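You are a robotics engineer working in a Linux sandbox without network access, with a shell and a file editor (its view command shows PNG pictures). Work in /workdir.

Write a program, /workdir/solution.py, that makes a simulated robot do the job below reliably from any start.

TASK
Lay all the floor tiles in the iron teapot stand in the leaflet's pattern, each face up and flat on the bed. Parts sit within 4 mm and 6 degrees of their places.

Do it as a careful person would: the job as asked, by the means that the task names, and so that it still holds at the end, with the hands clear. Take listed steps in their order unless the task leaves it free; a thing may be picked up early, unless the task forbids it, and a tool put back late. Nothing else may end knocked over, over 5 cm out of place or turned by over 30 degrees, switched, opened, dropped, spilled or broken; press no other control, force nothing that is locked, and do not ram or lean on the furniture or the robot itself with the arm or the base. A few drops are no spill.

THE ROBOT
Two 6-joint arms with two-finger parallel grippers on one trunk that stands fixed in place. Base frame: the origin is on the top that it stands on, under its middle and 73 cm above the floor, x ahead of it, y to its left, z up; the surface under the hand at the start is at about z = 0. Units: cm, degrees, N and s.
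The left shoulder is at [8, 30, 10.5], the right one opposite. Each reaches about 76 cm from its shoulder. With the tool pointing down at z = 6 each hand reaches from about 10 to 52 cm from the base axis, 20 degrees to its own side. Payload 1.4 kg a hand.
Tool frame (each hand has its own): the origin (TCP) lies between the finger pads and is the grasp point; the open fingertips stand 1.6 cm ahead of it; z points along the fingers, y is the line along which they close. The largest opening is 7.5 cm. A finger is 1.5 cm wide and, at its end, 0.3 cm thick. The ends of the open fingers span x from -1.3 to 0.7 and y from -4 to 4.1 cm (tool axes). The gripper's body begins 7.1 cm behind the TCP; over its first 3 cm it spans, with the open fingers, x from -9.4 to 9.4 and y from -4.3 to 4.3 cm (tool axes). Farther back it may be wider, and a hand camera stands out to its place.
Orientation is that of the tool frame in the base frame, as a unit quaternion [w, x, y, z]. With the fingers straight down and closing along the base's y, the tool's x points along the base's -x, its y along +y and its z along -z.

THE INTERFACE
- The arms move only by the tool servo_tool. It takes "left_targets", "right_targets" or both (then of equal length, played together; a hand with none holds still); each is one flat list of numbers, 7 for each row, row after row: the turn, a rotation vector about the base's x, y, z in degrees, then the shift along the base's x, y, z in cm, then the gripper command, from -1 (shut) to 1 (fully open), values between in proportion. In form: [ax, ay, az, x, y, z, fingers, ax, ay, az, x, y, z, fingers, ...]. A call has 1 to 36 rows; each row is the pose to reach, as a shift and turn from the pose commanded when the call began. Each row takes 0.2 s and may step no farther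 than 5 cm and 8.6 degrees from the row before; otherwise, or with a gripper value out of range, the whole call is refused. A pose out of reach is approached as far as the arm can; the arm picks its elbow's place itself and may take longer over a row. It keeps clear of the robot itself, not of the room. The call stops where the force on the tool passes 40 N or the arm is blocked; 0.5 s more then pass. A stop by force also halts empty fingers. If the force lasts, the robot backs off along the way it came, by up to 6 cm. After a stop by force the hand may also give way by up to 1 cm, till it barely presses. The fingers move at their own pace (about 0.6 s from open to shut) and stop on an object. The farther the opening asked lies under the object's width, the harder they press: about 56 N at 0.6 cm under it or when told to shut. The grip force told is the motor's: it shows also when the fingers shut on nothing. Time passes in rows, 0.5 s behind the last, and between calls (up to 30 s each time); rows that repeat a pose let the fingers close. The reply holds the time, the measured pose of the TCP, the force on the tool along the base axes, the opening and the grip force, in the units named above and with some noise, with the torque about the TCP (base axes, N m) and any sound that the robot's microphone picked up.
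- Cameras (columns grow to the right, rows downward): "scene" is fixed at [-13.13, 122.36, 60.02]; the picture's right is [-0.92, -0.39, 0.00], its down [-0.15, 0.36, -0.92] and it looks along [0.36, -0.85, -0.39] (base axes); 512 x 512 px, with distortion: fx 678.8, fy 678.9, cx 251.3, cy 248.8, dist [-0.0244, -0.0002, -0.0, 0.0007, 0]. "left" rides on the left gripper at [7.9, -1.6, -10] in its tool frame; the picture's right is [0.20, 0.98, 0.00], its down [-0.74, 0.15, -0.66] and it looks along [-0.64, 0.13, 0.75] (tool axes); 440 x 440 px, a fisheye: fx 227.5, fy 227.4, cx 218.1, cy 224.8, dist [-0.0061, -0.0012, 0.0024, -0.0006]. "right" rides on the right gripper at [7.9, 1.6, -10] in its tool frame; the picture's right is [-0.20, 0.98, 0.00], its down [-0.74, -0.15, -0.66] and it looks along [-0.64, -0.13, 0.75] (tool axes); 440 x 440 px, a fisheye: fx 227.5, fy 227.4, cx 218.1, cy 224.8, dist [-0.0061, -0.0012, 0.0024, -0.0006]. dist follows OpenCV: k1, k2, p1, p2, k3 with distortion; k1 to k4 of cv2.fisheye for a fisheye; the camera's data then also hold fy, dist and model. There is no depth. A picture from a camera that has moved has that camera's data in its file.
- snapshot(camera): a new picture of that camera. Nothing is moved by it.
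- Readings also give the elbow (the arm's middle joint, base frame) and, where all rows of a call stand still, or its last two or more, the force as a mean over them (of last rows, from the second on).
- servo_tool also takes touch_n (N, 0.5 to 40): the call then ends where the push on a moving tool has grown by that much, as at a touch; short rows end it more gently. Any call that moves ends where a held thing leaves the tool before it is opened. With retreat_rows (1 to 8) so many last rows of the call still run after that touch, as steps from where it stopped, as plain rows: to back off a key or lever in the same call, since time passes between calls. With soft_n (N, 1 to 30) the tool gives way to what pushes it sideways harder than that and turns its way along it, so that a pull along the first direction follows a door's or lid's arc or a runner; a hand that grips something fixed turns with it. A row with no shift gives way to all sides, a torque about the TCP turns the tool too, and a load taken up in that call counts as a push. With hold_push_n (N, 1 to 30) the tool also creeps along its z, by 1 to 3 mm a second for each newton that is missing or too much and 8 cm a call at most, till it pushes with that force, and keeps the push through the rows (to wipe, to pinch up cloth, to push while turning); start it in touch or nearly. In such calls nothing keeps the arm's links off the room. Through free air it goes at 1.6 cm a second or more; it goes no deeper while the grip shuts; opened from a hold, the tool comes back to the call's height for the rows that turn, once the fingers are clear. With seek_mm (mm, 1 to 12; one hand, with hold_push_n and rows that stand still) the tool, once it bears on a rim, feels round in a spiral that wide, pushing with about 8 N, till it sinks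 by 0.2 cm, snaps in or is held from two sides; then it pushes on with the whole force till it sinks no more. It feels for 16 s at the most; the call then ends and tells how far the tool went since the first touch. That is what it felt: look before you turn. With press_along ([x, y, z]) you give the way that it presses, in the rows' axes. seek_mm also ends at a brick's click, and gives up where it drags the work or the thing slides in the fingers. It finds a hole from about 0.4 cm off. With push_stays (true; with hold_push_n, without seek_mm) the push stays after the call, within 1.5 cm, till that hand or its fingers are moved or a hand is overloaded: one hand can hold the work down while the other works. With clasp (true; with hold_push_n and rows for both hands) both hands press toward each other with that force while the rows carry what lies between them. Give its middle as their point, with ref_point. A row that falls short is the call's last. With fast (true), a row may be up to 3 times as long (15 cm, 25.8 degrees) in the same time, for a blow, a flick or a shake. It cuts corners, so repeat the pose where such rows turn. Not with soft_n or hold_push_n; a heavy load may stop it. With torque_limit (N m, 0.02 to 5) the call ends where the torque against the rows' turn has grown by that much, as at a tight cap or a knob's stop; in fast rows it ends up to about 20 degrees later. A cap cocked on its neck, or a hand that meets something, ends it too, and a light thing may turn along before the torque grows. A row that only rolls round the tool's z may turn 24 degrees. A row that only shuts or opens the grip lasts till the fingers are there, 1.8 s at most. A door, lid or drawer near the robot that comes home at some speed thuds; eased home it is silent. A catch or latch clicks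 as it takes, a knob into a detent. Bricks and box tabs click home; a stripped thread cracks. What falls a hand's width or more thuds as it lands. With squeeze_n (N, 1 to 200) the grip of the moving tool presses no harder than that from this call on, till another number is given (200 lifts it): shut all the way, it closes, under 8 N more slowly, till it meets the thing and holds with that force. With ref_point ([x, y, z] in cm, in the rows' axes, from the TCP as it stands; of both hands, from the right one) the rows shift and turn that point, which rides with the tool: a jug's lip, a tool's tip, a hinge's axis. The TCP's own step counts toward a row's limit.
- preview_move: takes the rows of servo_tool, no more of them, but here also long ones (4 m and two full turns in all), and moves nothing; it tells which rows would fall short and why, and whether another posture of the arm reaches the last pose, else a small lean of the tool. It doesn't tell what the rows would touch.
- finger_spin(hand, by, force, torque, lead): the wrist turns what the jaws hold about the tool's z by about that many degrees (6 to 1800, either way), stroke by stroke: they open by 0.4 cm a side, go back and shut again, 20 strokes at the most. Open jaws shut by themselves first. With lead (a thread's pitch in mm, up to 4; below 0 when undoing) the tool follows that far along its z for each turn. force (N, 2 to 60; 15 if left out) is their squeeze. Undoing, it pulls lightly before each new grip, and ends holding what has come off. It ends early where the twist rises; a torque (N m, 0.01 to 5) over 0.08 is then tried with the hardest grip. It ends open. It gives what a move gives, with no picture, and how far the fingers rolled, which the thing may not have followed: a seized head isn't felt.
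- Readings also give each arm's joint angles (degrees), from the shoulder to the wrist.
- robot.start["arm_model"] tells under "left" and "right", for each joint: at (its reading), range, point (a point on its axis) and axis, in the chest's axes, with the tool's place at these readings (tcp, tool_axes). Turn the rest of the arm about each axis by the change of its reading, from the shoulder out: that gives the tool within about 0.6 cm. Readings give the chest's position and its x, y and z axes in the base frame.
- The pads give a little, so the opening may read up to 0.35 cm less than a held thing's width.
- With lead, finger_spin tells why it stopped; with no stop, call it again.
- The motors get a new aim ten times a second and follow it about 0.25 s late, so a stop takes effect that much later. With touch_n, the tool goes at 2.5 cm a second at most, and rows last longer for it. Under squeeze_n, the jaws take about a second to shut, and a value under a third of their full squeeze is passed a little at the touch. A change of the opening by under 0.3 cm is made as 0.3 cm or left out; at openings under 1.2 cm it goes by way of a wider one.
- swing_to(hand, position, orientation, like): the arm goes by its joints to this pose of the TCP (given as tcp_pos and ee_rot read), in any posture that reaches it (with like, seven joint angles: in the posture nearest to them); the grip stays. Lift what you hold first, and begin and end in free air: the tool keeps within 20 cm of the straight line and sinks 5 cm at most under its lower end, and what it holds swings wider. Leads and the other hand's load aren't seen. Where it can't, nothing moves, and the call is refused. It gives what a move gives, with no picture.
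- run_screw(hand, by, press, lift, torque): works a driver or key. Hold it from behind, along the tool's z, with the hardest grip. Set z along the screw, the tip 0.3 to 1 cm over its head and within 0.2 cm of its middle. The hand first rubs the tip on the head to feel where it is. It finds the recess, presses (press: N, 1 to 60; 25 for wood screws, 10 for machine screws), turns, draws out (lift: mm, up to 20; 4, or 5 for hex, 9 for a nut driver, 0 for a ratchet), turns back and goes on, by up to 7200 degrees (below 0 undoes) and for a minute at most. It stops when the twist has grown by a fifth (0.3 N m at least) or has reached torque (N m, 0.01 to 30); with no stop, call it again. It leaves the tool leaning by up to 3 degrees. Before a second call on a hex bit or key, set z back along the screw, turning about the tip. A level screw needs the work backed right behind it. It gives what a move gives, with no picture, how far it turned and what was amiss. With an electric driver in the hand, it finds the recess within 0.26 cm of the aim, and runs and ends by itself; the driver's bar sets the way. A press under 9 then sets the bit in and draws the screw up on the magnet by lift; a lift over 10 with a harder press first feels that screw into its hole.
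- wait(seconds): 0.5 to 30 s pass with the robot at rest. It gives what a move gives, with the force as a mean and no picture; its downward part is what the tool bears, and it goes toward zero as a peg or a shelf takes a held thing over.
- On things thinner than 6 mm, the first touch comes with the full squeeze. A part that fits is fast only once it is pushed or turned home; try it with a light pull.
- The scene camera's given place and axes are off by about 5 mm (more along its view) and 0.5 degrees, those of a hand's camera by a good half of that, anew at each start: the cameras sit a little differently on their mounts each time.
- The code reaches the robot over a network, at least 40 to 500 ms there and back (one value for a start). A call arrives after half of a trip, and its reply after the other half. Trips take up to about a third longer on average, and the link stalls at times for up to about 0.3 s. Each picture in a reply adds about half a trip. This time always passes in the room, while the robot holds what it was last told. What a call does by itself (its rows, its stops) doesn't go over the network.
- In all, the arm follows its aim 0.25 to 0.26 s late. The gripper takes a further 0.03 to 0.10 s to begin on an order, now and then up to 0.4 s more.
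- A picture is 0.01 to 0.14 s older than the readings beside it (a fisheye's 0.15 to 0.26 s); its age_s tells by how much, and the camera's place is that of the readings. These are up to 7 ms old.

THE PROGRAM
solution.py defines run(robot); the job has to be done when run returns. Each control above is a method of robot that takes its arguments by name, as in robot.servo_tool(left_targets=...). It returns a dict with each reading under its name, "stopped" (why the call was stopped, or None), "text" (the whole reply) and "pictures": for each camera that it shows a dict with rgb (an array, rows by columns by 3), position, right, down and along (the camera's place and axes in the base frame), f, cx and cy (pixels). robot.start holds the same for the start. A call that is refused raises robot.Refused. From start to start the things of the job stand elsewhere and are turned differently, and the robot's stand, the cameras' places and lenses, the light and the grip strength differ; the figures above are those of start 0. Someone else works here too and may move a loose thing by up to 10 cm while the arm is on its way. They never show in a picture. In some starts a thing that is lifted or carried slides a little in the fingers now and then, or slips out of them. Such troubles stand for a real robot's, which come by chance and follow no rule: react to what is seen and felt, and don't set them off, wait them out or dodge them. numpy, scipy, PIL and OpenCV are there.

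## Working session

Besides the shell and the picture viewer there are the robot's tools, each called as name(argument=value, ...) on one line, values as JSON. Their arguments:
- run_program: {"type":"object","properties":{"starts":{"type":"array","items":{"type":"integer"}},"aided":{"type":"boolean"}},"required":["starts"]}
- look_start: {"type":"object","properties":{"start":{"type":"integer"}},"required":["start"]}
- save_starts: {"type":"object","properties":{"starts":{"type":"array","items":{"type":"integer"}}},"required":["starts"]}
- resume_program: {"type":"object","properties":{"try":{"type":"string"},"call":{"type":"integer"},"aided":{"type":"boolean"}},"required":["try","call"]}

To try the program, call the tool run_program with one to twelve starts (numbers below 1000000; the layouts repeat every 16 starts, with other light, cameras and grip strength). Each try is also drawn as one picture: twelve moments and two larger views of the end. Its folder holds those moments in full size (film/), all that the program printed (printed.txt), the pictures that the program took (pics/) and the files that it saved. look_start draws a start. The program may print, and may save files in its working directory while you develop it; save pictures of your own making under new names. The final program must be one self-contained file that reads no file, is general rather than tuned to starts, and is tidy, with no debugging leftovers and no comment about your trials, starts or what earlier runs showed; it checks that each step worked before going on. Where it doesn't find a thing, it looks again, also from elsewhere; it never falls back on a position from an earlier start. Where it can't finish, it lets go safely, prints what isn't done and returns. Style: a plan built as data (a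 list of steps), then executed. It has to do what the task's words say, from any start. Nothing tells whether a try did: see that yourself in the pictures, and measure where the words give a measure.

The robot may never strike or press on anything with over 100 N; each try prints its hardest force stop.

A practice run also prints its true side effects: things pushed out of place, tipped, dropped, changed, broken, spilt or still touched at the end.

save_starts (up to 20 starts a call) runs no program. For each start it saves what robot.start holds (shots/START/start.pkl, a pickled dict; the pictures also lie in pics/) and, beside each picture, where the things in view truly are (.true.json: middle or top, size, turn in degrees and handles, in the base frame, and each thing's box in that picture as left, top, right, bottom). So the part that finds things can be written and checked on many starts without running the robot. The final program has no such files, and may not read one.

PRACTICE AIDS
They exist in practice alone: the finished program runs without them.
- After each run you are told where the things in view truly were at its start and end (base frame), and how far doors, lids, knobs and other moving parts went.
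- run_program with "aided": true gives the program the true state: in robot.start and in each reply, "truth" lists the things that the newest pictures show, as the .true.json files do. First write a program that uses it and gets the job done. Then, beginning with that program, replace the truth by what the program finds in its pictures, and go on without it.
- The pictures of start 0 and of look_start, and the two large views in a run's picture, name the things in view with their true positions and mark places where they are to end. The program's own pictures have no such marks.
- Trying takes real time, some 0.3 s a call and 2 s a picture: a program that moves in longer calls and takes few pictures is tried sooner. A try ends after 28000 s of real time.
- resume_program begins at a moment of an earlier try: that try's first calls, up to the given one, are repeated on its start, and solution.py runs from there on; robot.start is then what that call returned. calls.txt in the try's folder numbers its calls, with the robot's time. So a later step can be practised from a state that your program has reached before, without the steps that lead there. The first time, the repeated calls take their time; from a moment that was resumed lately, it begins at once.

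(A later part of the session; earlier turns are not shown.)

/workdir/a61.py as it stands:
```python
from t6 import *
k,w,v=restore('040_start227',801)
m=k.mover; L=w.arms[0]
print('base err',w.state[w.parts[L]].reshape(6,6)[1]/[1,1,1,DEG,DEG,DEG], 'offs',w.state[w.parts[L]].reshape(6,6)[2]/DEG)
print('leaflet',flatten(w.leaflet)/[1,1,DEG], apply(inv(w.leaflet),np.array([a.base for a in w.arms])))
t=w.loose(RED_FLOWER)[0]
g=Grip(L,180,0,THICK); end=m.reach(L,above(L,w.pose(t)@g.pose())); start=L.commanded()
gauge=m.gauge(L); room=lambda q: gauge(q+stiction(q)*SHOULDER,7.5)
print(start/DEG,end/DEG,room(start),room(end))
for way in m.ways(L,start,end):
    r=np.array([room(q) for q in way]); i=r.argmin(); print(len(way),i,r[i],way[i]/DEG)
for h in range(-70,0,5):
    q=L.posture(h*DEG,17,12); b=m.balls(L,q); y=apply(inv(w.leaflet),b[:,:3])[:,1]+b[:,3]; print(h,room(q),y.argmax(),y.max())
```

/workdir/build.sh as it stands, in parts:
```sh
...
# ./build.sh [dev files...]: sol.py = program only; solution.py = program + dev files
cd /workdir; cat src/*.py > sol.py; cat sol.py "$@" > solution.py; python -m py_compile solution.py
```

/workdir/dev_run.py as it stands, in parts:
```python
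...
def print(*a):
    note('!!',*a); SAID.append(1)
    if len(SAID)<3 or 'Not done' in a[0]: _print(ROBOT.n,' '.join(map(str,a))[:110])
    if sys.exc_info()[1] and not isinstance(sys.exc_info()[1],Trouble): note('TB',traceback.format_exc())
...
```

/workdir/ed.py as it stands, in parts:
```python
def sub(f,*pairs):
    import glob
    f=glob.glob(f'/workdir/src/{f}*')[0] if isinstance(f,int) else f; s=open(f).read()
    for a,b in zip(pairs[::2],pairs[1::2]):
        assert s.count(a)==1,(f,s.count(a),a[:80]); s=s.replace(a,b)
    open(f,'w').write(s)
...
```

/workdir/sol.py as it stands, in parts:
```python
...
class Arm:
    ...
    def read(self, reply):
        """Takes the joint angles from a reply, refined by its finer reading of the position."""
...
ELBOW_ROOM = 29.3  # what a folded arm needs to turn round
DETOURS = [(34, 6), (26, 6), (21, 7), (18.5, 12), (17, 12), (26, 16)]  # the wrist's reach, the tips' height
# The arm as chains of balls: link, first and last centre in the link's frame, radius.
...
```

```bash
cd /workdir && python3 - <<'EOF'
from ed import *
sub(60,'(17, 12), (26, 16)','(17.3, 12), (26, 16)')
EOF
./build.sh dev_log.py dev_run.py; python3 a61.py | sed -n 10p; cat src/70_choices.py
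```

```text
111 8 0.1966528821058695 [-53.16 -21.85 120.5   81.35  90.    -8.05]

# ------------------------------------------------------------------------------------ choosing

BITE = 0.32  # how far the visible fingertips reach down a tile's side
BODY_ZONE = 19  # as far ahead as this, the robot's own body may be in a hand's way
BY_POLE = 98  # an arm that turns inward by more degrees has to squeeze past the pole
FAR_OUT, FULL_STRETCH = 69, 74.5  # distances from an arm's foot
SLACKS = (1.6, 1.1, 0.7)  # how much wider than a tile the fingers open, as room allows
STEP_BACK = shift(6 * Z)  # where the hands wait before and after passing a tile
RUN_UP, NUDGE_GAP = 1.0, 0.45  # a push and a nudge begin this far behind a tile
DRAG_OPENING = 3.0
# The hand's tilts, in degrees.
UPRIGHT = (0, 12, -12)
SLANTED = (*UPRIGHT, 25, -25, 35, -35, 43)
LEANS = (0, 57, -57)
STAND_OFFS = [(7, 0), (8, 20), (12, 35), (22, 45), (35, 55)]  # distances and tilts to look from
PUSHING = (-35, -20, 0, 20, 35, 45, 52, 58, 62, 64, 66, 68)


@dataclass(frozen=True)
class Grip:
    """A way to pinch a tile: across its width, or from a triangle's tip to its long side."""
    arm: Arm
    degrees: int
    tilt: int
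    height: float

    def pose(self):
        """The hand in the tile's frame."""
        depth = BITE if self.tilt in UPRIGHT else 1.3 * BITE
        return level(0, 0, self.degrees * DEG, self.height * (1 - depth / THICK)) @ turn(-self.tilt * DEG * Y)

    def same_as(self, other, kind):
        turned = wrap((self.degrees - other.degrees) * DEG, kind.period)
        return (self.arm, self.tilt) == (other.arm, other.tilt) and abs(turned) < DEG


@dataclass
class Carry:
    """A tile is taken with one grip and set down so that the hand has the other at the goal."""
    tile: Thing
    take: Grip
    leave: Grip
    goal: np.ndarray
    cost: float


@dataclass
class Push:
    """The fingers move from a pose along a stroke, and a thing with them."""
    thing: Thing
    arm: Arm
    start: np.ndarray
    stroke: np.ndarray
    manner: tuple = ()


def width_of(kind):
    return np.ptp(kind.outline[:, 1])


def second_hold(kind, first):
    """Given a hand's pose in the frame of a tile that it holds from the back, that of the other hand."""
    side = np.sign(first[0, 0])
    if len(kind.outline) == 3:  # by its faces, at the short side where the first hand leaves room
        middle = kind.outline[::2].mean(0) * [side, 1]
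        return level(*middle, (270 - 45 * side) * DEG, THICK / 2) @ turn(90 * side * DEG * X) @ shift(-0.9 * Z)
    beside = level(-2.2, 0, 0) if kind.proper in BORDERS else level(0, 0, 90 * DEG)
    return level(0, 0, flatten(first)[2]) @ beside @ turn(np.pi * Y) @ shift(-0.8 * Z)


def ways_out(hand):
    """The poses that draw the fingers from under a leaning tile."""
    away = 4 * hand[:3, 2] * [1, 1, 0.25]
    return shift(away) @ hand, shift(away + 6 * Z) @ hand


class Chooser:
    """Works out which hand can do what."""

    def __init__(self, world, mover):
        self.world, self.mover = world, mover
        self.table = np.array([(0, 0), *(arm.base[:2] for arm in world.arms)])
        self.setbacks, self.random = 0, np.random.default_rng(0)

    def whim(self):
        """A chance addition to a cost, so that a choice that keeps failing gives way to another."""
        return self.random.uniform(0, max(0, self.setbacks - 1))

    def note_table(self):
        """Wherever a thing has lain there is table, and in between too."""
        self.table = np.vstack([self.table, *map(self.world.outline, [self.world.stand, *self.world.loose()])])

    def is_free(self, outline, thing, margin):
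        """Whether an outline lies on the table, with a margin to all but the thing."""
        world = self.world
        others = [world.outline(other) for other in world.things if thing not in (other, other.bearer)]
        if thing is not world.stand:
            others.append(placed(HANDLES, world.pose(world.stand)))
        return (outside(faces(self.table), outline).max() < 2 and self.from_leaflet(outline) > margin
                and all(gap(outline, other) > margin for other in others)
                and all(gap(outline, foot) > margin - 0.6 for foot in FEET))

    def from_leaflet(self, outline):
        leaflet = self.world.leaflet
        return np.inf if leaflet is None else gap(outline, apply(leaflet, LEAFLET[[0, 3, 5, 2]])[:, :2])

    def reach_of(self, frame):
        return min(apart(frame, shift(arm.base)) for arm in self.world.arms)

    def slacks(self, grip, kind, frame, room):
        """By how much wider than the tile the fingers can open there, the most first."""
        q = self.mover.joints_for(grip.arm, frame @ grip.pose())
        return (more for more in SLACKS if room(q, width_of(kind) + more + 0.3) > 0)

    def grips(self, kind, frame, ignore, tilts=UPRIGHT):
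        """The possible grips on a tile that lies at the frame, each with its cost."""
        found = {}
        for arm in self.world.arms:
            room = self.mover.gauge(arm, ignore)
            for degrees, tilt in product(range(0, 360, 90 if kind.period < 2 else 180), tilts):
                grip = Grip(arm, degrees, tilt, kind.height)
                low, high = (self.mover.joints_for(arm, hand)
                             for hand in (frame @ grip.pose(), above(arm, frame @ grip.pose())))
                slack = low is not None and next(self.slacks(grip, kind, frame, room), 0)
                if slack and room(high, OPEN) > 0:
                    strain = max(0, 50 - low[2] / DEG) / 10 + max(0, abs(low[5]) / DEG - 100) / 10
                    found[grip] = abs(tilt) / 8 + strain - slack + apart(frame, shift(arm.base)) / 30
        return found

    def grips_on(self, tile, tilts=UPRIGHT):
        """The grips that can take a tile from where it lies, each with its cost."""
        frame, opening = self.world.pose(tile), width_of(tile.kind) + SLACKS[-1]
        return {grip: cost + 2 * tile.failures[grip] + self.whim()
                for grip, cost in self.grips(tile.kind, frame, [tile], tilts).items()
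                if tile.failures[grip] < 2 and (
                    frame[0, 3] > BODY_ZONE or self.mover.gets_to(grip.arm, opening, frame @ grip.pose()))}

    def grips_in(self, slot, offset=0):
        """The grips that can leave a tile in a slot, were the stand shifted by the offset."""
        stand = self.world.stand
        laid = [tile for tile in self.world.tiles if tile.bearer]
        return self.grips(slot.kind, self.world.pose(stand) @ shift(offset) @ slot.pose, [stand, *laid])

    def out_of_reach(self, offset=0):
        return [slot for slot in PATTERN if not (self.world.tile_in(slot) or self.grips_in(slot, offset))]

    @staticmethod
    def carries(tile, takes, leaves, goal):
        return [Carry(tile, take, leave, goal, takes[take] + leaves[leave])
                for take, leave in product(takes, leaves) if take.same_as(leave, tile.kind)]

    def into(self, slot, tiles):
        """The easiest way to carry one of the tiles straight into the slot, or None."""
        leaves = self.grips_in(slot)
        return cheapest([carry for tile in tiles
                         for carry in self.carries(tile, self.grips_on(tile), leaves, slot.pose)])

    def spots(self, tile, pairs):
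        """Free spots on the table for a tile, those first that are handiest for one of the pairs of arms."""
        here, low, high = self.world.pose(tile)[:2, 3], self.table.min(0), self.table.max(0)

        def bother(spot):
            stretch = min(max(abs(norm(spot - arm.base[:2]) - 29) for arm in pair) for pair in pairs)
            return max(stretch, 6) + 0.15 * norm(spot - here) + max(0, BODY_ZONE - spot[0]) + self.whim()
        grid = np.mgrid[low[0]:high[0]:2.5, low[1]:high[1]:2.5].reshape(2, -1).T if pairs else []
        return (spot for spot in sorted(grid, key=bother)[:300] if self.is_free(spot + rectangle(2, 2), tile, 2))

    def aside(self, tile, takes, wanted=None):
        """A way to a free spot from which the tile can be taken upright, by a wanted grip if given."""
        kind, here = tile.kind, self.world.pose(tile)
        for spot in self.spots(tile, {(take.arm, grip.arm) for take in takes for grip in wanted or takes}):
            found = []
            for yaw in np.arange(0, kind.period - DEG, 30 * DEG):
                goal = level(*spot, flatten(here)[2] + yaw)
                if self.is_free(placed(kind.outline, goal), tile, 2):
                    leaves = self.grips(kind, goal, [tile], {0} | {take.tilt for take in takes})
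                    upright = {grip: cost for grip, cost in leaves.items() if grip.tilt in UPRIGHT}
                    onward = cheapest(self.carries(tile, upright, wanted or upright, None))
                    found += [replace(carry, cost=carry.cost + onward.cost)
                              for carry in self.carries(tile, takes, leaves, goal) if onward]
            if found:
                return cheapest(found)
        return None

    def meeting(self, tile, holds):
        """The pose in the air between the arms in which both hands hold a tile most easily."""
        rooms = {arm: self.mover.gauge(arm, [tile]) for arm in holds}

        def ease(frame, arm):
            near, back = (self.mover.joints_for(arm, frame @ holds[arm] @ step) for step in (ORIGIN, STEP_BACK))
            if min(rooms[arm](q, OPEN) for q in (near, back)) < 1:
                return -np.inf
            return -(1 / (near - JOINT_LOW) + 1 / (JOINT_HIGH - near)).sum()
        across = sum(arm.side * hold[:3, 2] for arm, hold in holds.items())
        facing = turn(unit(np.cross(across, Y)) * np.arccos(unit(across) @ Y))
        frames = [level(ahead, aside, yaw * DEG, 18) @ turn(spin * DEG * Y) @ facing for ahead, aside, yaw, spin
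                  in product((22, 28, 34), (0, 8, -8), (0, 30, -30), range(0, 360, 20))]
        return max(frames, key=lambda frame: min(ease(frame, arm) for arm in holds))

    def leaning(self, tile, hold):
        """A pose of the hand from which the overturned tile in it falls on its back, or None."""
        arm, back = tile.bearer, tile.back * Y if tile.back else Z
        hanging = ORIGIN if tile.back else inv(hold)
        lean = min((turn(angle * DEG * X) @ hanging for angle in LEANS), key=lambda lean: lean[2, :3] @ back)
        corners = apply(lean, tile.kind.corners)
        foot = np.r_[corners.mean(0)[:2], corners[:, 2].min()]
        ground = (corners - foot)[ConvexHull(corners[:, :2]).vertices, :2]
        room = self.mover.gauge(arm, [tile])
        for spot in self.spots(tile, [(arm,)]) if lean[2, :3] @ back < -0.5 else ():
            for frame in (level(*spot, yaw * DEG) for yaw in self.random.permutation(12) * 30):
                hand = frame @ shift(-foot) @ lean @ hold
                way = hand, *ways_out(hand)
                if (self.is_free(placed(ground, frame), tile, 1.2)
                        and all(room(self.mover.joints_for(arm, stop), arm.opening + 1) > 0 for stop in way)
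                        and self.mover.gets_to(arm, arm.grip, *way)):
                    return hand
        return None

    def awkwardness(self, frame):
        """How badly a tile lies there: near or far, close to the robot's body or behind the leaflet."""
        way_home = np.array([frame[:2, 3], self.nearest_arms(frame[:3, 3])[0].base[:2]])
        return (abs(self.reach_of(frame) - 29) + 2 * max(0, self.reach_of(frame) - FAR_OUT)
                + max(0, BODY_ZONE - frame[0, 3]) + 2 * max(0, 7 - self.from_leaflet(way_home)))

    def strokes(self, tile):
        """The ways to push a tile that are free and of use: their cost, where to begin and the stroke."""
        outline, here = self.world.outline(tile), self.world.pose(tile)
        cramped = self.reach_of(here) < BY_FOOT
        lengths, asides = ((1.5, 2.8, 4.0), (0, 0.7, -0.7, 1.3, -1.3)) if cramped else ((1.5, 4.0), (0,))
        for angle, length in product(np.arange(16) * np.pi / 8, lengths):
            along, across = level(0, 0, angle)[:3, :2].T
            there = shift(length * along) @ here
            if self.reach_of(there) > max(self.reach_of(here), FAR_OUT) or not all(
                    self.is_free(outline + part * length * along[:2], tile, margin)
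                    for part, margin in [(0.4, -0.1), (0.8, -0.1), (1.2, 0.5)]):
                continue
            cost = self.awkwardness(there) - 3 * bool(self.grips(tile.kind, there, [tile], SLANTED))
            for aside in asides:
                behind = outline.mean(0) + (aside * across - np.arange(0, 13, 0.1)[:, None] * along)[:, :2]
                depth = outside(faces(outline), behind)
                tip = behind[np.argmax(depth > RUN_UP)]
                tip += np.clip(self.reach_of(level(*tip, 0)) - FULL_STRETCH, 0, 0.6) * along[:2]
                if depth[0] < -0.4 and cost < self.awkwardness(here) + 0.5 + 0.3 * self.setbacks:
                    yield cost + aside ** 2 + self.whim(), tip, (RUN_UP + length) * along

    def push(self, tile):
        """The easiest push that frees a tile for the fingers or brings it nearer, or None."""
        rooms = {arm: self.mover.gauge(arm, [tile], from_robot=0.5) for arm in self.world.arms}
        options = []
        for (cost, tip, stroke), manner in product(self.strokes(tile), product(rooms, PUSHING, (0, 85, -85))):
            (arm, tilt, roll), across = manner, unit(np.cross(Z, stroke))
            cost += abs(tilt / 45) ** 3 + abs(roll) / 500 + 2 * tile.failures[arm] + 4 * tile.failures[manner]
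            for veer in (0, 18, -18, 35, -35):
                start = (level(*tip, bearing(tip - arm.base[:2]) + veer * DEG, 0.9)
                         @ turn(-tilt * DEG * Y) @ turn(roll * DEG * Z))
                slant = across @ start[:3, 2] / start[2, 2]  # the fingers meet the tile above their tips
                start = shift(-0.5 * slant * across) @ start
                options.append((cost + abs(veer) / 40, Push(tile, arm, start, stroke, manner)))
        found = []
        for cost, push in sorted(options, key=itemgetter(0)):
            q = self.mover.joints_for(push.arm, push.start) if len(found) < 150 else None
            if rooms[push.arm](q, 0) > -1:
                way = [shift(part * push.stroke) @ push.start for part in (0, 0.5, 1)]
                way += [above(push.arm, hand) for hand in way[::2]]
                tight = -min(0, *(rooms[push.arm](self.mover.joints_for(push.arm, hand), 0) for hand in way))
                strain = max(0, 33 - q[2] / DEG) / 4 + max(0, q[0] / DEG - BY_POLE) / 3
                if tight < 1:
                    found.append((cost + 6 * tight + strain, push))
        return next((push for _, push in sorted(found, key=itemgetter(0))
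                     if self.mover.gets_to(push.arm, 0, push.start, shift(push.stroke) @ push.start)), None)

    def nudge(self, tile, wishes):
        """The first wish, a length to push by and a side of the tile, that has room as a push; or None."""
        frame = self.world.pose(tile)
        rooms = {arm: self.mover.gauge(arm) for arm in self.nearest_arms(frame[:3, 3])}
        for length, (a, b, normal) in wishes:
            middle = apply(frame, np.r_[(a + b) / 2, tile.kind.height])
            normal = unit(frame[:3, :3] @ normal * [1, 1, 0])
            for floor, tilt, arm, side in product(FLOORS, UPRIGHT, rooms, (90, -90)):
                start = (level(*(middle + 0.8 * normal)[:2], bearing(normal) + side * DEG, floor + 0.4)
                         @ turn(tilt * DEG * Y))
                if floor < middle[2] - 0.6 and all(rooms[arm](self.mover.joints_for(arm, hand), 0) > 0
                                                   for hand in (start, above(arm, start))):
                    return Push(tile, arm, start, -(NUDGE_GAP + length) * normal)
        return None

    def squaring(self, tile, goal):
        """A nudge flat on a side of a laid tile, which turns and shifts it toward its goal; or None."""
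        ends = sides(placed(tile.kind.outline, inv(self.world.pose(tile)) @ goal))
        wishes = [((a + b - c - d) @ normal[:2] / 2, (a, b, normal))
                  for (a, b, _), (c, d, normal) in zip(sides(tile.kind.outline), ends)]
        return self.nudge(tile, sorted((wish for wish in wishes if wish[0] > -0.05), key=lambda wish: -wish[0]))

    def drag(self, tile, goal):
        """The push of one fingertip on top of a laid tile that shifts it to its goal, or None."""
        middle, stroke = self.world.outline(tile).mean(0), (goal - self.world.pose(tile))[:3, 3]
        rooms = {arm: self.mover.gauge(arm) for arm in self.nearest_arms(goal[:3, 3])}
        for tilt, arm, side in product(UPRIGHT, rooms, (1, -1)):
            side *= np.sign(np.cross(stroke, goal[:3, 3] - arm.base)[2])  # the lesser turn of the wrist first
            start = (level(*middle, bearing(stroke) + 90 * side * DEG, BED + THICK + 0.4) @ turn(tilt * DEG * Y)
                     @ turn(8 * side * DEG * X) @ shift(side * DRAG_OPENING / 2 * Y))
            if all(rooms[arm](self.mover.joints_for(arm, hand), DRAG_OPENING) > 0
                   for hand in (start, above(arm, start))):
                return Push(tile, arm, start, stroke)
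        return None

    def clearing(self, tile):
        """The nudge that gives a fallen tile the most room, or None."""
        world = self.world
        others = [world.outline(other) for other in world.tiles if other is not tile]
        others += [placed(part, world.pose(world.stand)) for part, top in RELIEF if top > BED]

        def cost(wish):
            length, (_, _, normal) = wish
            there = placed(tile.kind.outline, world.pose(tile) @ shift((0.15 - length) * normal))
            return 0.1 * (length + self.whim()) - min(1.2, *(gap(there, other) for other in others))
        return self.nudge(tile, sorted(product(np.arange(0.3, 3, 0.2), sides(tile.kind.outline)), key=cost))

    def tow(self):
        """The push on the stand's rim or on a laid border that brings most slots within reach, or None."""
        stand = self.world.stand
        borders = [slot.pose[:3, 3] for slot in PATTERN if slot.kind in BORDERS and self.world.tile_in(slot)]
        walls = [side for side in sides(WITHIN_BORDERS[::-1]) if any(side[2] @ at < -1 for at in borders)]
        walls += [*sides(STAND_INSIDE[::-1]), *sides(STAND_OUTSIDE)]

        @cache
        def cost(*offset):
            there = self.world.pose(stand) @ shift(offset)
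            return (len(self.out_of_reach(0.7 * np.array(offset))) + 0.02 * self.reach_of(there)
                    + 0.1 * norm(offset) - 1.5 * self.is_free(placed(STAND_OUTSIDE, there), stand, 1))
        return self.nudge(stand, sorted(product((2.0, 4.0), walls), key=lambda wish: cost(*-wish[0] * wish[1][2])))

    def way_in(self, slot):
        """Where a tile is to enter its slot, clear of its neighbours."""
        world = self.world
        stand, outline = world.pose(world.stand), placed(slot.kind.outline, slot.aim)
        others = [placed(tile.kind.outline, inv(stand) @ world.pose(tile)) for tile in world.laid]
        others = [other for other in others + RIM_PARTS if gap(outline, other) < 0.9]

        def cost(offset):
            tight = [max(0.0, 0.27 - gap(outline + offset, other)) for other in others]
            return 6 * norm(tight) ** 2 + norm(offset) ** 2
        best = minimize(cost, np.zeros(2), method="Powell", options={"xtol": 0.01}).x
        return stand @ shift([*best.clip(-0.6, 0.6), slot.mouth - BED]) @ slot.aim

    def nearest_arms(self, point):
        return sorted(self.world.arms, key=lambda arm: abs(norm(point - arm.base) - 30))

    def viewpoints(self, point):
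        """Arms and postures from which a camera sees the point, the nearest first."""
        rooms = {arm: self.mover.gauge(arm) for arm in self.nearest_arms(point)}
        for aside, (distance, tilt), arm, roll in product((0, 7, -7), STAND_OFFS, rooms, (0, 70, -70)):
            hand = (level(*point[:2], bearing(point - arm.base), point[2]) @ shift(aside * Y)
                    @ turn(-tilt * DEG * Y) @ turn(roll * DEG * Z) @ shift([3, 0, distance]))
            q = self.mover.joints_for(arm, hand)
            if (rooms[arm](q, OPEN) > 0.5 and q[0] < BY_POLE * DEG
                    and not self.world.is_hidden(point, hand @ arm.mount)):
                yield arm, hand


def cheapest(carries):
    return min(carries, key=lambda carry: carry.cost, default=None)
```

```bash
cd /workdir && cat src/40_vision.py; cat > tidy.py <<'EOF'
import ast,re,collections
s=open('sol.py').read(); t=ast.parse(s)
words=collections.Counter(re.findall(r'[A-Za-z_]\w*',re.sub(r'""".*?"""|#.*','',s,flags=0)))
names=set()
for n in ast.walk(t):
    if isinstance(n,(ast.FunctionDef,ast.ClassDef)): names.add(n.name)
    elif isinstance(n,ast.Name) and isinstance(n.ctx,ast.Store): names.add(n.id)
    elif isinstance(n,ast.Attribute) and isinstance(n.ctx,ast.Store): names.add(n.attr)
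    elif isinstance(n,ast.alias): names.add(n.asname or n.name)
loads={n.id for n in ast.walk(t) if isinstance(n,ast.Name) and isinstance(n.ctx,ast.Load)}|{n.attr for n in ast.walk(t) if isinstance(n,ast.Attribute) and isinstance(n.ctx,ast.Load)}
print('never read',sorted(names-loads))
import builtins
args={a.arg for n in ast.walk(t) if isinstance(n,ast.arguments) for a in [*n.args,*n.kwonlyargs,*filter(None,[n.vararg,n.kwarg])]}|{n.name for n in ast.walk(t) if isinstance(n,ast.ExceptHandler)}
print('undefined',sorted({n.id for n in ast.walk(t) if isinstance(n,ast.Name)}-names-args-set(dir(builtins))))
for f in ast.walk(t):
    if isinstance(f,ast.FunctionDef):
        st={n.id for n in ast.walk(f) if isinstance(n,ast.Name) and isinstance(n.ctx,ast.Store)}|{a.arg for a in f.args.args}
        ld={n.id for n in ast.walk(f) if isinstance(n,ast.Name) and isinstance(n.ctx,ast.Load)}
        if st-ld-{'_','self'}: print('unused in',f.name,st-ld-{'_','self'})
print('long',[(i+1,len(l)) for i,l in enumerate(s.split('\n')) if len(l)>116], max(map(len,s.split('\n'))))
print('blank3',[m.start() for m in re.finditer(r'\n\n\n\n',s)], 'trail',len(re.findall(r' \n',s)))
EOF
python3 tidy.py
```

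```text
# ------------------------------------------------------------------------------------ pictures

PIXEL_NOISE = 0.35
LENS_CIRCLE, GRIPPER_ROW = 226, 300  # the part of a picture that shows the room
UPPER_ARM_SHELL = faces(raised(rectangle(7, 7.4), -4, UPPER_ARM))
FINGER_EDGES = Edges((cuts[a], cuts[b], Z, Z, 1.0)
                     for cuts in (finger_cuts(OPEN, side).reshape(-1, 3) for side in (1, -1))
                     for a, b in [(0, 2), (1, 5), (2, 6), (5, 9)])


def sample(image, pixels, method=cv2.INTER_NEAREST):
    grid = pixels.reshape(len(pixels), -1, 2).astype(np.float32)
    return cv2.remap(image, grid, None, method).reshape(pixels.shape[:-1] + image.shape[2:])


def blur(image, sigma):
    return cv2.GaussianBlur(image.astype(np.float32), (0, 0), sigma)


def paint(image, pixels, value, margin=0):
    """Fills the convex hull of the pixels."""
    hull = cv2.convexHull((pixels * 16).astype(np.int32))
    cv2.fillConvexPoly(image, hull, value, shift=4)
    if margin:
        cv2.polylines(image, [hull], True, value, 2 * margin, shift=4)
    return image


class Lens:
    """A hand camera's fisheye."""

    def __init__(self, picture):
        self.focal = np.array([picture["f"], picture["fy"]])
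        self.centre = np.array([picture["cx"], picture["cy"]])
        self.bend = np.polynomial.Polynomial([1, *picture["dist"]])
        offsets = np.indices(picture["rgb"].shape[1::-1]).T - self.centre
        angle = radius = norm(offsets / self.focal, axis=2, keepdims=True)
        for _ in range(4):
            angle = radius / self.bend(angle ** 2)
        self.rays = np.dstack([unit(offsets / self.focal) * np.sin(angle), np.cos(angle)])
        self.clear = (norm(offsets, axis=2) < LENS_CIRCLE).astype(np.uint8)
        self.clear[GRIPPER_ROW:] = self.clear[:4] = self.clear[:, :4] = self.clear[:, -4:] = 0

    def project(self, points):
        angle = np.arctan2(norm(points[..., :2], axis=-1, keepdims=True), points[..., 2:])
        radius = angle * self.bend(np.minimum(angle ** 2, 2))
        return unit(points[..., :2]) * radius * self.focal + self.centre


@dataclass
class Sighting:
    """A thing's pose before the camera, and how the misfit of its edges grows away from it."""
    pose: np.ndarray
    curvature: np.ndarray
    pull: np.ndarray
    support: float
    doubt: float


class View:
    """A picture from a hand, with the arm's readings at that moment."""

    def __init__(self, arm, lens, rgb):
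        self.arm, self.joints, self.drive, self.opening = arm, arm.joints, arm.drive(), arm.opening
        self.lens, self.rgb = lens, rgb.astype(np.float32)
        self.grain = np.median(norm(np.diff(self.rgb, axis=1), axis=2)[lens.clear[:, 1:] > 0])
        self.camera = self.clear = self.tone = self.colours = None

    def place(self, camera, mount, leaflet):
        """Sets the camera's pose, masks the arm and the leaflet, and sorts the pixels by colour."""
        self.camera, self.clear = camera, self.lens.clear.copy()
        for side, cut in product((1, -1), range(3)):
            corners = finger_cuts(self.opening, side)[cut:cut + 2].reshape(-1, 3)
            paint(self.clear, self.lens.project(apply(inv(mount), corners)), 0, 4)
        shoulder, *_, hand = self.arm.links(self.joints)
        self.mask(UPPER_ARM_SHELL, inv(shoulder) @ hand @ mount, 30)
        if leaflet is not None:
            self.mask(faces(LEAFLET), inv(leaflet) @ camera, 100)
        red, green, blue = np.moveaxis(np.log(blur(self.rgb, 0.8) + 8), 2, 0)
        tone = np.dstack([(red + green + blue) / 3, red - blue, green - (red + blue) / 2])
        self.tone = tone - self.table_tone(tone)
        bright, warm, green = np.moveaxis(self.tone, 2, 0)
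        blue = cv2.morphologyEx(self.clear * (warm < -0.16), cv2.MORPH_CLOSE, np.ones((9, 9)))
        self.colours = np.select(
            [ndimage.binary_fill_holes(blue), warm > 0.24, (green > 0.06) & (bright < 0.15),
             bright > 0.11, bright < -0.42, abs(warm) < 0.12],
            [BLUE, WARM, GREEN, LIGHT, DARK, TABLE], OTHER).astype(np.uint8)

    def mask(self, solid, eye, depth):
        ahead = apply(eye, depth * self.lens.rays.reshape(-1, 3))
        self.clear[hides(solid, eye[:3, 3], ahead, 0).reshape(self.clear.shape)] = 0

    def table_tone(self, tone):
        """The tone that the bare table has, or would have, at each pixel."""
        coarse, rays = blur(tone, 1.5)[::4, ::4], self.lens.rays[::4, ::4]
        down = np.maximum(-rays @ self.camera[2, :3], 0.01)
        rough = cv2.morphologyEx(coarse, cv2.MORPH_GRADIENT, np.ones((3, 3))).max(2)
        grey = (self.clear[::4, ::4] > 0) & (abs(coarse[..., 1:]) < [0.45, 0.075]).all(2)
        calm = grey & (rough < 0.07) & (self.camera[2, 3] / down < 80) & (coarse[..., 0] > 4.2)
        areas = (4 / self.lens.focal[0] * self.camera[2, 3]) ** 2 / down ** 3
        patches, count = ndimage.label(calm)
        wide = [patches == n for n in range(1, count + 1) if areas[patches == n].sum() > 50]
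        tones = np.array([np.median(coarse[patch], axis=0) for patch in wide]).reshape(-1, 3)
        merits = [np.log(patch.sum()) - 30 * abs(green) - 4 * abs(warm)
                  for patch, (_, warm, green) in zip(wide, tones)]
        if not wide:
            return np.median(coarse[grey], axis=0)
        main = tones[np.argmax(merits)]
        bare = np.any(np.array(wide)[(abs(tones - main) < [0.3, 0.1, 0.04]).all(1)], axis=0)
        sums = np.dstack([coarse - main, np.ones(bare.shape)]) * bare[..., None]
        sums = blur(sums, 3) + 0.03 * blur(sums, 15)
        return main + cv2.resize(sums[..., :3] / (sums[..., 3:] + 1e-6), tone.shape[1::-1])

    def coloured(self, kind):
        """The pixels that have a kind's colour. The tiles' backs look like cream in the shade."""
        tone = blur(self.tone, 1)
        beige = (abs(tone - BACK_TONE) < [0.5, 0.065, 0.04]).all(2) & (tone @ [-0.15, 1, 0] > 0.17)
        dull = kind.colour == BEIGE or (kind.colour == LIGHT and kind.height > THICK)
        return np.uint8(np.where(beige, dull, self.colours == kind.colour))

    def pixels(self, points):
        return self.lens.project(apply(inv(self.camera), points))

    def shows(self, points, blockers=()):
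        """Which of the points, given before the camera, are in sight."""
        seen = sample(self.clear, self.lens.project(points)) > 0
        for frame, solid, margin in blockers:
            seen &= ~hides(solid, inv(frame)[:3, 3], apply(inv(frame), points), margin)
        return seen

    def trace(self, edges, frame, blockers):
        """The edge points in sight: index, pixel, outward normal and its rate with the pose."""
        eye = unit(inv(frame)[:3, 3] - edges.points)
        facing = np.maximum((eye * edges.first).sum(1), (eye * edges.second).sum(1)) > 0.03
        index = np.flatnonzero(facing & self.shows(apply(frame, edges.points), blockers))
        points = edges.points[index]
        pixels = self.lens.project(apply(frame, points))
        ahead = self.lens.project(apply(frame, points + 0.01 * edges.along[index]))
        normals = unit(ahead - pixels) @ [[0, 1], [-1, 0]]
        rates = slope(lambda six: (self.lens.project(apply(frame @ twist(six), points))
                                   * normals).sum(1), 6)
        return index, pixels, normals, rates

    def contrast(self, pixels, normals, reach, own):
        """The change of colour across each edge point, and whether the thing's own colour ends there."""
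        steps = np.arange(-reach - 1.5, reach + 0.6, 0.5)
        across = pixels[:, None] + steps[:, None] * normals[:, None]
        aside = normals[:, None] @ [[0, 1], [-1, 0]]
        colours = sum(sample(self.rgb, across + n * aside, cv2.INTER_CUBIC) for n in (-1, 0, 1)) / 3
        change = norm(colours[:, 4:] - colours[:, 2:-2], axis=2)
        away = np.nan_to_num(norm(colours - own[:, None], axis=2))
        ends = np.where(away[:, 4:] < away[:, 2:-2], 0.1, 1) / (1 + (away[:, :-4] / (12 + 0.1 * change)) ** 2)
        return steps[3:-1], change, np.maximum(ends, 0.1)

    def doubt(self, edges, frame, spread):
        """By how many pixels the edges may well be off."""
        rates = self.trace(edges, frame, ())[3]
        return np.sqrt(((rates @ spread) * rates).sum(1).max(initial=0))

    def narrowed(self, edges, frame, spread):
        """What is left of a pose's spread once its edges are known to within a pixel or two."""
        rates = self.trace(edges, frame, ())[3]
        return inv(inv(spread) + rates.T @ rates / (2 * len(rates) + 1))

    def search(self, edges, frame, spread, doubt, blockers, own):
        """Finds the edges from afar, by drawing poses from an ever narrower cloud."""
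        index, pixels, normals, rates = self.trace(edges, frame, blockers)
        if doubt < 1 or len(index) < 10:
            return np.zeros(6)
        steps, change, ends = self.contrast(pixels, normals, int(3 * doubt + 2), own(frame, index))
        sharp = change - ndimage.grey_opening(change, size=(1, 11))
        merit = sharp / (sharp + 7) * (ends if doubt < 4 else 1)
        random, mean, cloud = np.random.default_rng(0), np.zeros(6), spread
        for width in np.geomspace(doubt + 1, 1, 11):
            smooth = ndimage.gaussian_filter1d(merit, width, axis=1)
            tries = random.multivariate_normal(mean, cloud, 800, method="cholesky")
            bins = np.clip(np.rint(2 * (tries @ rates.T - steps[0])).astype(int), 0, len(steps) - 1)
            scores = (smooth[np.arange(len(index)), bins].sum(1)
                      - 0.2 * ((tries @ inv(spread)) * tries).sum(1))
            best = tries[np.argsort(-scores)[:50]]
            mean, cloud = best.mean(0), (best - mean).T @ (best - mean) / 42
        return mean

    def fit(self, edges, start, spread, blockers=(), inset=None, faintest=1):
        """Fits a thing's edges to the picture. Its own colour shows at the inset points."""
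        def own(frame, index):
            if inset is None:
                return np.full((len(index), 3), np.nan)
            colours = sample(self.rgb, self.lens.project(apply(frame, inset[index])))
            return np.where(edges.weight[index, None] == 1, colours, np.nan)

        doubt = self.doubt(edges, start, spread)
        if doubt > 40:
            return None
        moved = self.search(edges, start, spread, doubt, blockers, own)
        moved += self.search(edges, start @ twist(moved), spread / 9, doubt / 3, blockers, own)
        for width in (2.0, 1.4, 1.2):
            frame = start @ twist(moved)
            index, pixels, normals, rates = self.trace(edges, frame, blockers)
            if len(index) < 10:
                return None
            offsets, strength, ends = nearest_peaks(*self.contrast(pixels, normals, 4, own(frame, index)), width)
            line = edges.line[index]
            crowd = np.bincount(line, minlength=1)[line]
            worth = edges.weight[index] * ends * strength / (strength + 10) * np.minimum(3 / crowd, 0.5)
            step = np.zeros(6)
            for _ in range(6):
                misfit = offsets - rates @ step
                weighted = rates.T * worth / (PIXEL_NOISE * (1 + (misfit / (0.6 * width)) ** 2)) ** 2
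                step = solve(weighted @ rates + inv(spread), weighted @ offsets - solve(spread, moved))
            moved = moved + step
        columns = edges.column[index]
        found = columns[(abs(misfit) < 1) & (strength > 1.5 * self.grain + faintest)]
        support = np.average(np.isin(columns, found),
                             weights=np.minimum(crowd ** -0.5, 0.35) / np.bincount(columns)[columns])
        return Sighting(frame, weighted @ rates, weighted @ offsets, support, doubt)

    def patches(self, kind, part, least):
        """The patches in a part of the picture that have a kind's colour and roughly its size."""
        eye, rays = self.camera[:3, 3], self.lens.rays @ self.camera[:3, :3].T
        down = np.maximum(-rays[..., 2], 0.01)
        areas = ((eye[2] - THICK) / self.lens.focal[0]) ** 2 / down ** 3
        right = (self.colours == kind.colour) & (part > 0) & (eye[2] / down < 85) & (down > 0.33)
        ground = eye[:2] + rays[right, :2] * eye[2] / down[right, None]
        right[right] = np.min([outside(faces(foot), ground) for foot in FEET], axis=0) > 0.1
        labels, count = ndimage.label(ndimage.binary_opening(right))
        sizes = ndimage.sum(areas, labels, np.arange(count) + 1) / ConvexHull(kind.outline).volume
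        return [labels == n + 1 for n in np.flatnonzero((least < sizes) & (sizes < 5))]

    def match(self, kind, votes):
        """The pose on the table in which a thing of this kind covers the pixels that vote for it most."""
        eye, height = self.camera[:3, 3], kind.height
        rays = self.lens.rays[votes == 1] @ self.camera[:3, :3].T
        middle = eye[:2] + np.median(rays[:, :2] / rays[:, 2:], axis=0) * (height - eye[2])
        cell = kind.radius / 24
        grid = middle + cell * np.mgrid[-64:65, -64:65].T
        votes = sample(np.float32(votes),
                       self.pixels(np.dstack([grid, np.full((129, 129), height)])), cv2.INTER_LINEAR)
        foot = (eye[:2] - middle) * height / eye[2] / cell
        found = []
        for yaw in np.linspace(0, kind.period, 36, endpoint=False):
            face, whole = np.zeros((2, 89, 89), np.float32)
            for outline in (kind.outline, HANDLES) if kind is STAND else (kind.outline,):
                top = outline @ level(0, 0, yaw)[:2, :2].T / cell + 44
                paint(face, top, 1)
                paint(whole, np.vstack([top, top + foot]), 1)
            scores = (cv2.matchTemplate(votes.clip(0), whole + 0.3 * face, cv2.TM_CCORR)
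                      + cv2.matchTemplate(votes.clip(None, 0), face + 0.3 * whole, cv2.TM_CCORR))
            _, score, _, (column, row) = cv2.minMaxLoc(scores)
            found.append((score, *grid[row + 44, column + 44], yaw))
        return level(*max(found)[1:])


def nearest_peaks(steps, change, favour, width):
    """For each row, the place, height and favour of a strong peak near its middle."""
    inner, rows = change[:, 1:-1], np.arange(len(change))
    peaks = (inner >= change[:, :-2]) & (inner > change[:, 2:]) & (inner > 3)
    merit = change / (change + 10) * favour * np.exp(-0.5 * (steps / width) ** 2)
    best = (peaks * merit[:, 1:-1]).argmax(1)
    before, peak, after = (change[rows, best + n] * peaks[rows, best] for n in range(3))
    place = steps[best + 1] + 0.25 * (after - before) / (2 * peak - before - after + 1e-6)
    return place, peak, favour[rows, best + 1]

never read ['_', '__init__', '__post_init__', '__str__', 'run']
undefined []
long [] 115
blank3 [59169] trail 0
```

```bash
cd /workdir && python3 - <<'EOF'
import glob
for f in sorted(glob.glob('src/*.py')):
    s=open(f).read(); print(f,repr(s[:3]),repr(s[-3:]))
s=open('src/55_fallen.py').read(); open('src/55_fallen.py','w').write('\n'+s.lstrip('\n'))
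EOF
./build.sh dev_log.py dev_run.py; python3 tidy.py; grep -n -B3 '^# -----' sol.py | cut -c1-60; rm -rf src_041; cp -r src src_041
```

```text
src/10_geometry.py '"""' ')\n\n'
src/20_things.py '\n# ' ')\n\n'
src/30_arm.py '# -' ')\n\n'
src/40_vision.py '\n# ' ']\n\n'
src/50_world.py '\n# ' ')\n\n'
src/55_fallen.py '\n\n#' ')\n\n'
src/60_motion.py '\n# ' 'n\n\n'
src/70_choices.py '\n# ' ')\n\n'
src/80_skills.py '\n# ' ')\n\n'
src/90_plan.py '\n# ' 't)\n'
never read ['_', '__init__', '__post_init__', '__str__', 'run']
undefined []
long [] 115
blank3 [] trail 0
22-from scipy.spatial import ConvexHull
23-from scipy.spatial.transform import Rotation
24-
25:# -------------------------------------------------------
--
153-    return enters < np.where(rate > 0, when, 1).min(1, i
154-
155-
156:# ------------------------------------------------------
--
297-]
298-NEEDED = Counter(slot.kind for slot in PATTERN)
299-
300:# ------------------------------------------------------
--
482-        self.play([self.aim] * 2, squeeze_n=SQUEEZE)
483-
484-
485:# ------------------------------------------------------
--
746-    return place, peak, favour[rows, best + 1]
747-
748-
749:# ------------------------------------------------------
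--
1203-            self.update(rates, *lesson)
1204-
1205-
1206:# -----------------------------------------------------
--
1334-        seeker.enter(frame)
1335-
1336-
1337:# -----------------------------------------------------
--
1629-                return
1630-
1631-
1632:# -----------------------------------------------------
--
1993-    return min(carries, key=lambda carry: carry.cost, d
1994-
1995-
1996:# -----------------------------------------------------
--
2521-        self.park_hands()
2522-
2523-
2524:# -----------------------------------------------------
```

```bash
cd /workdir && sed -i '1i\\' src/30_arm.py && head -3 src/30_arm.py && ./build.sh dev_log.py dev_run.py && python3 tidy.py && rm -rf src_041 && cp -r src src_041
```

```text
# ------------------------------------------------------------------------------------ the arms

never read ['_', '__init__', '__post_init__', '__str__', 'run']
undefined []
long [] 115
blank3 [] trail 0
```

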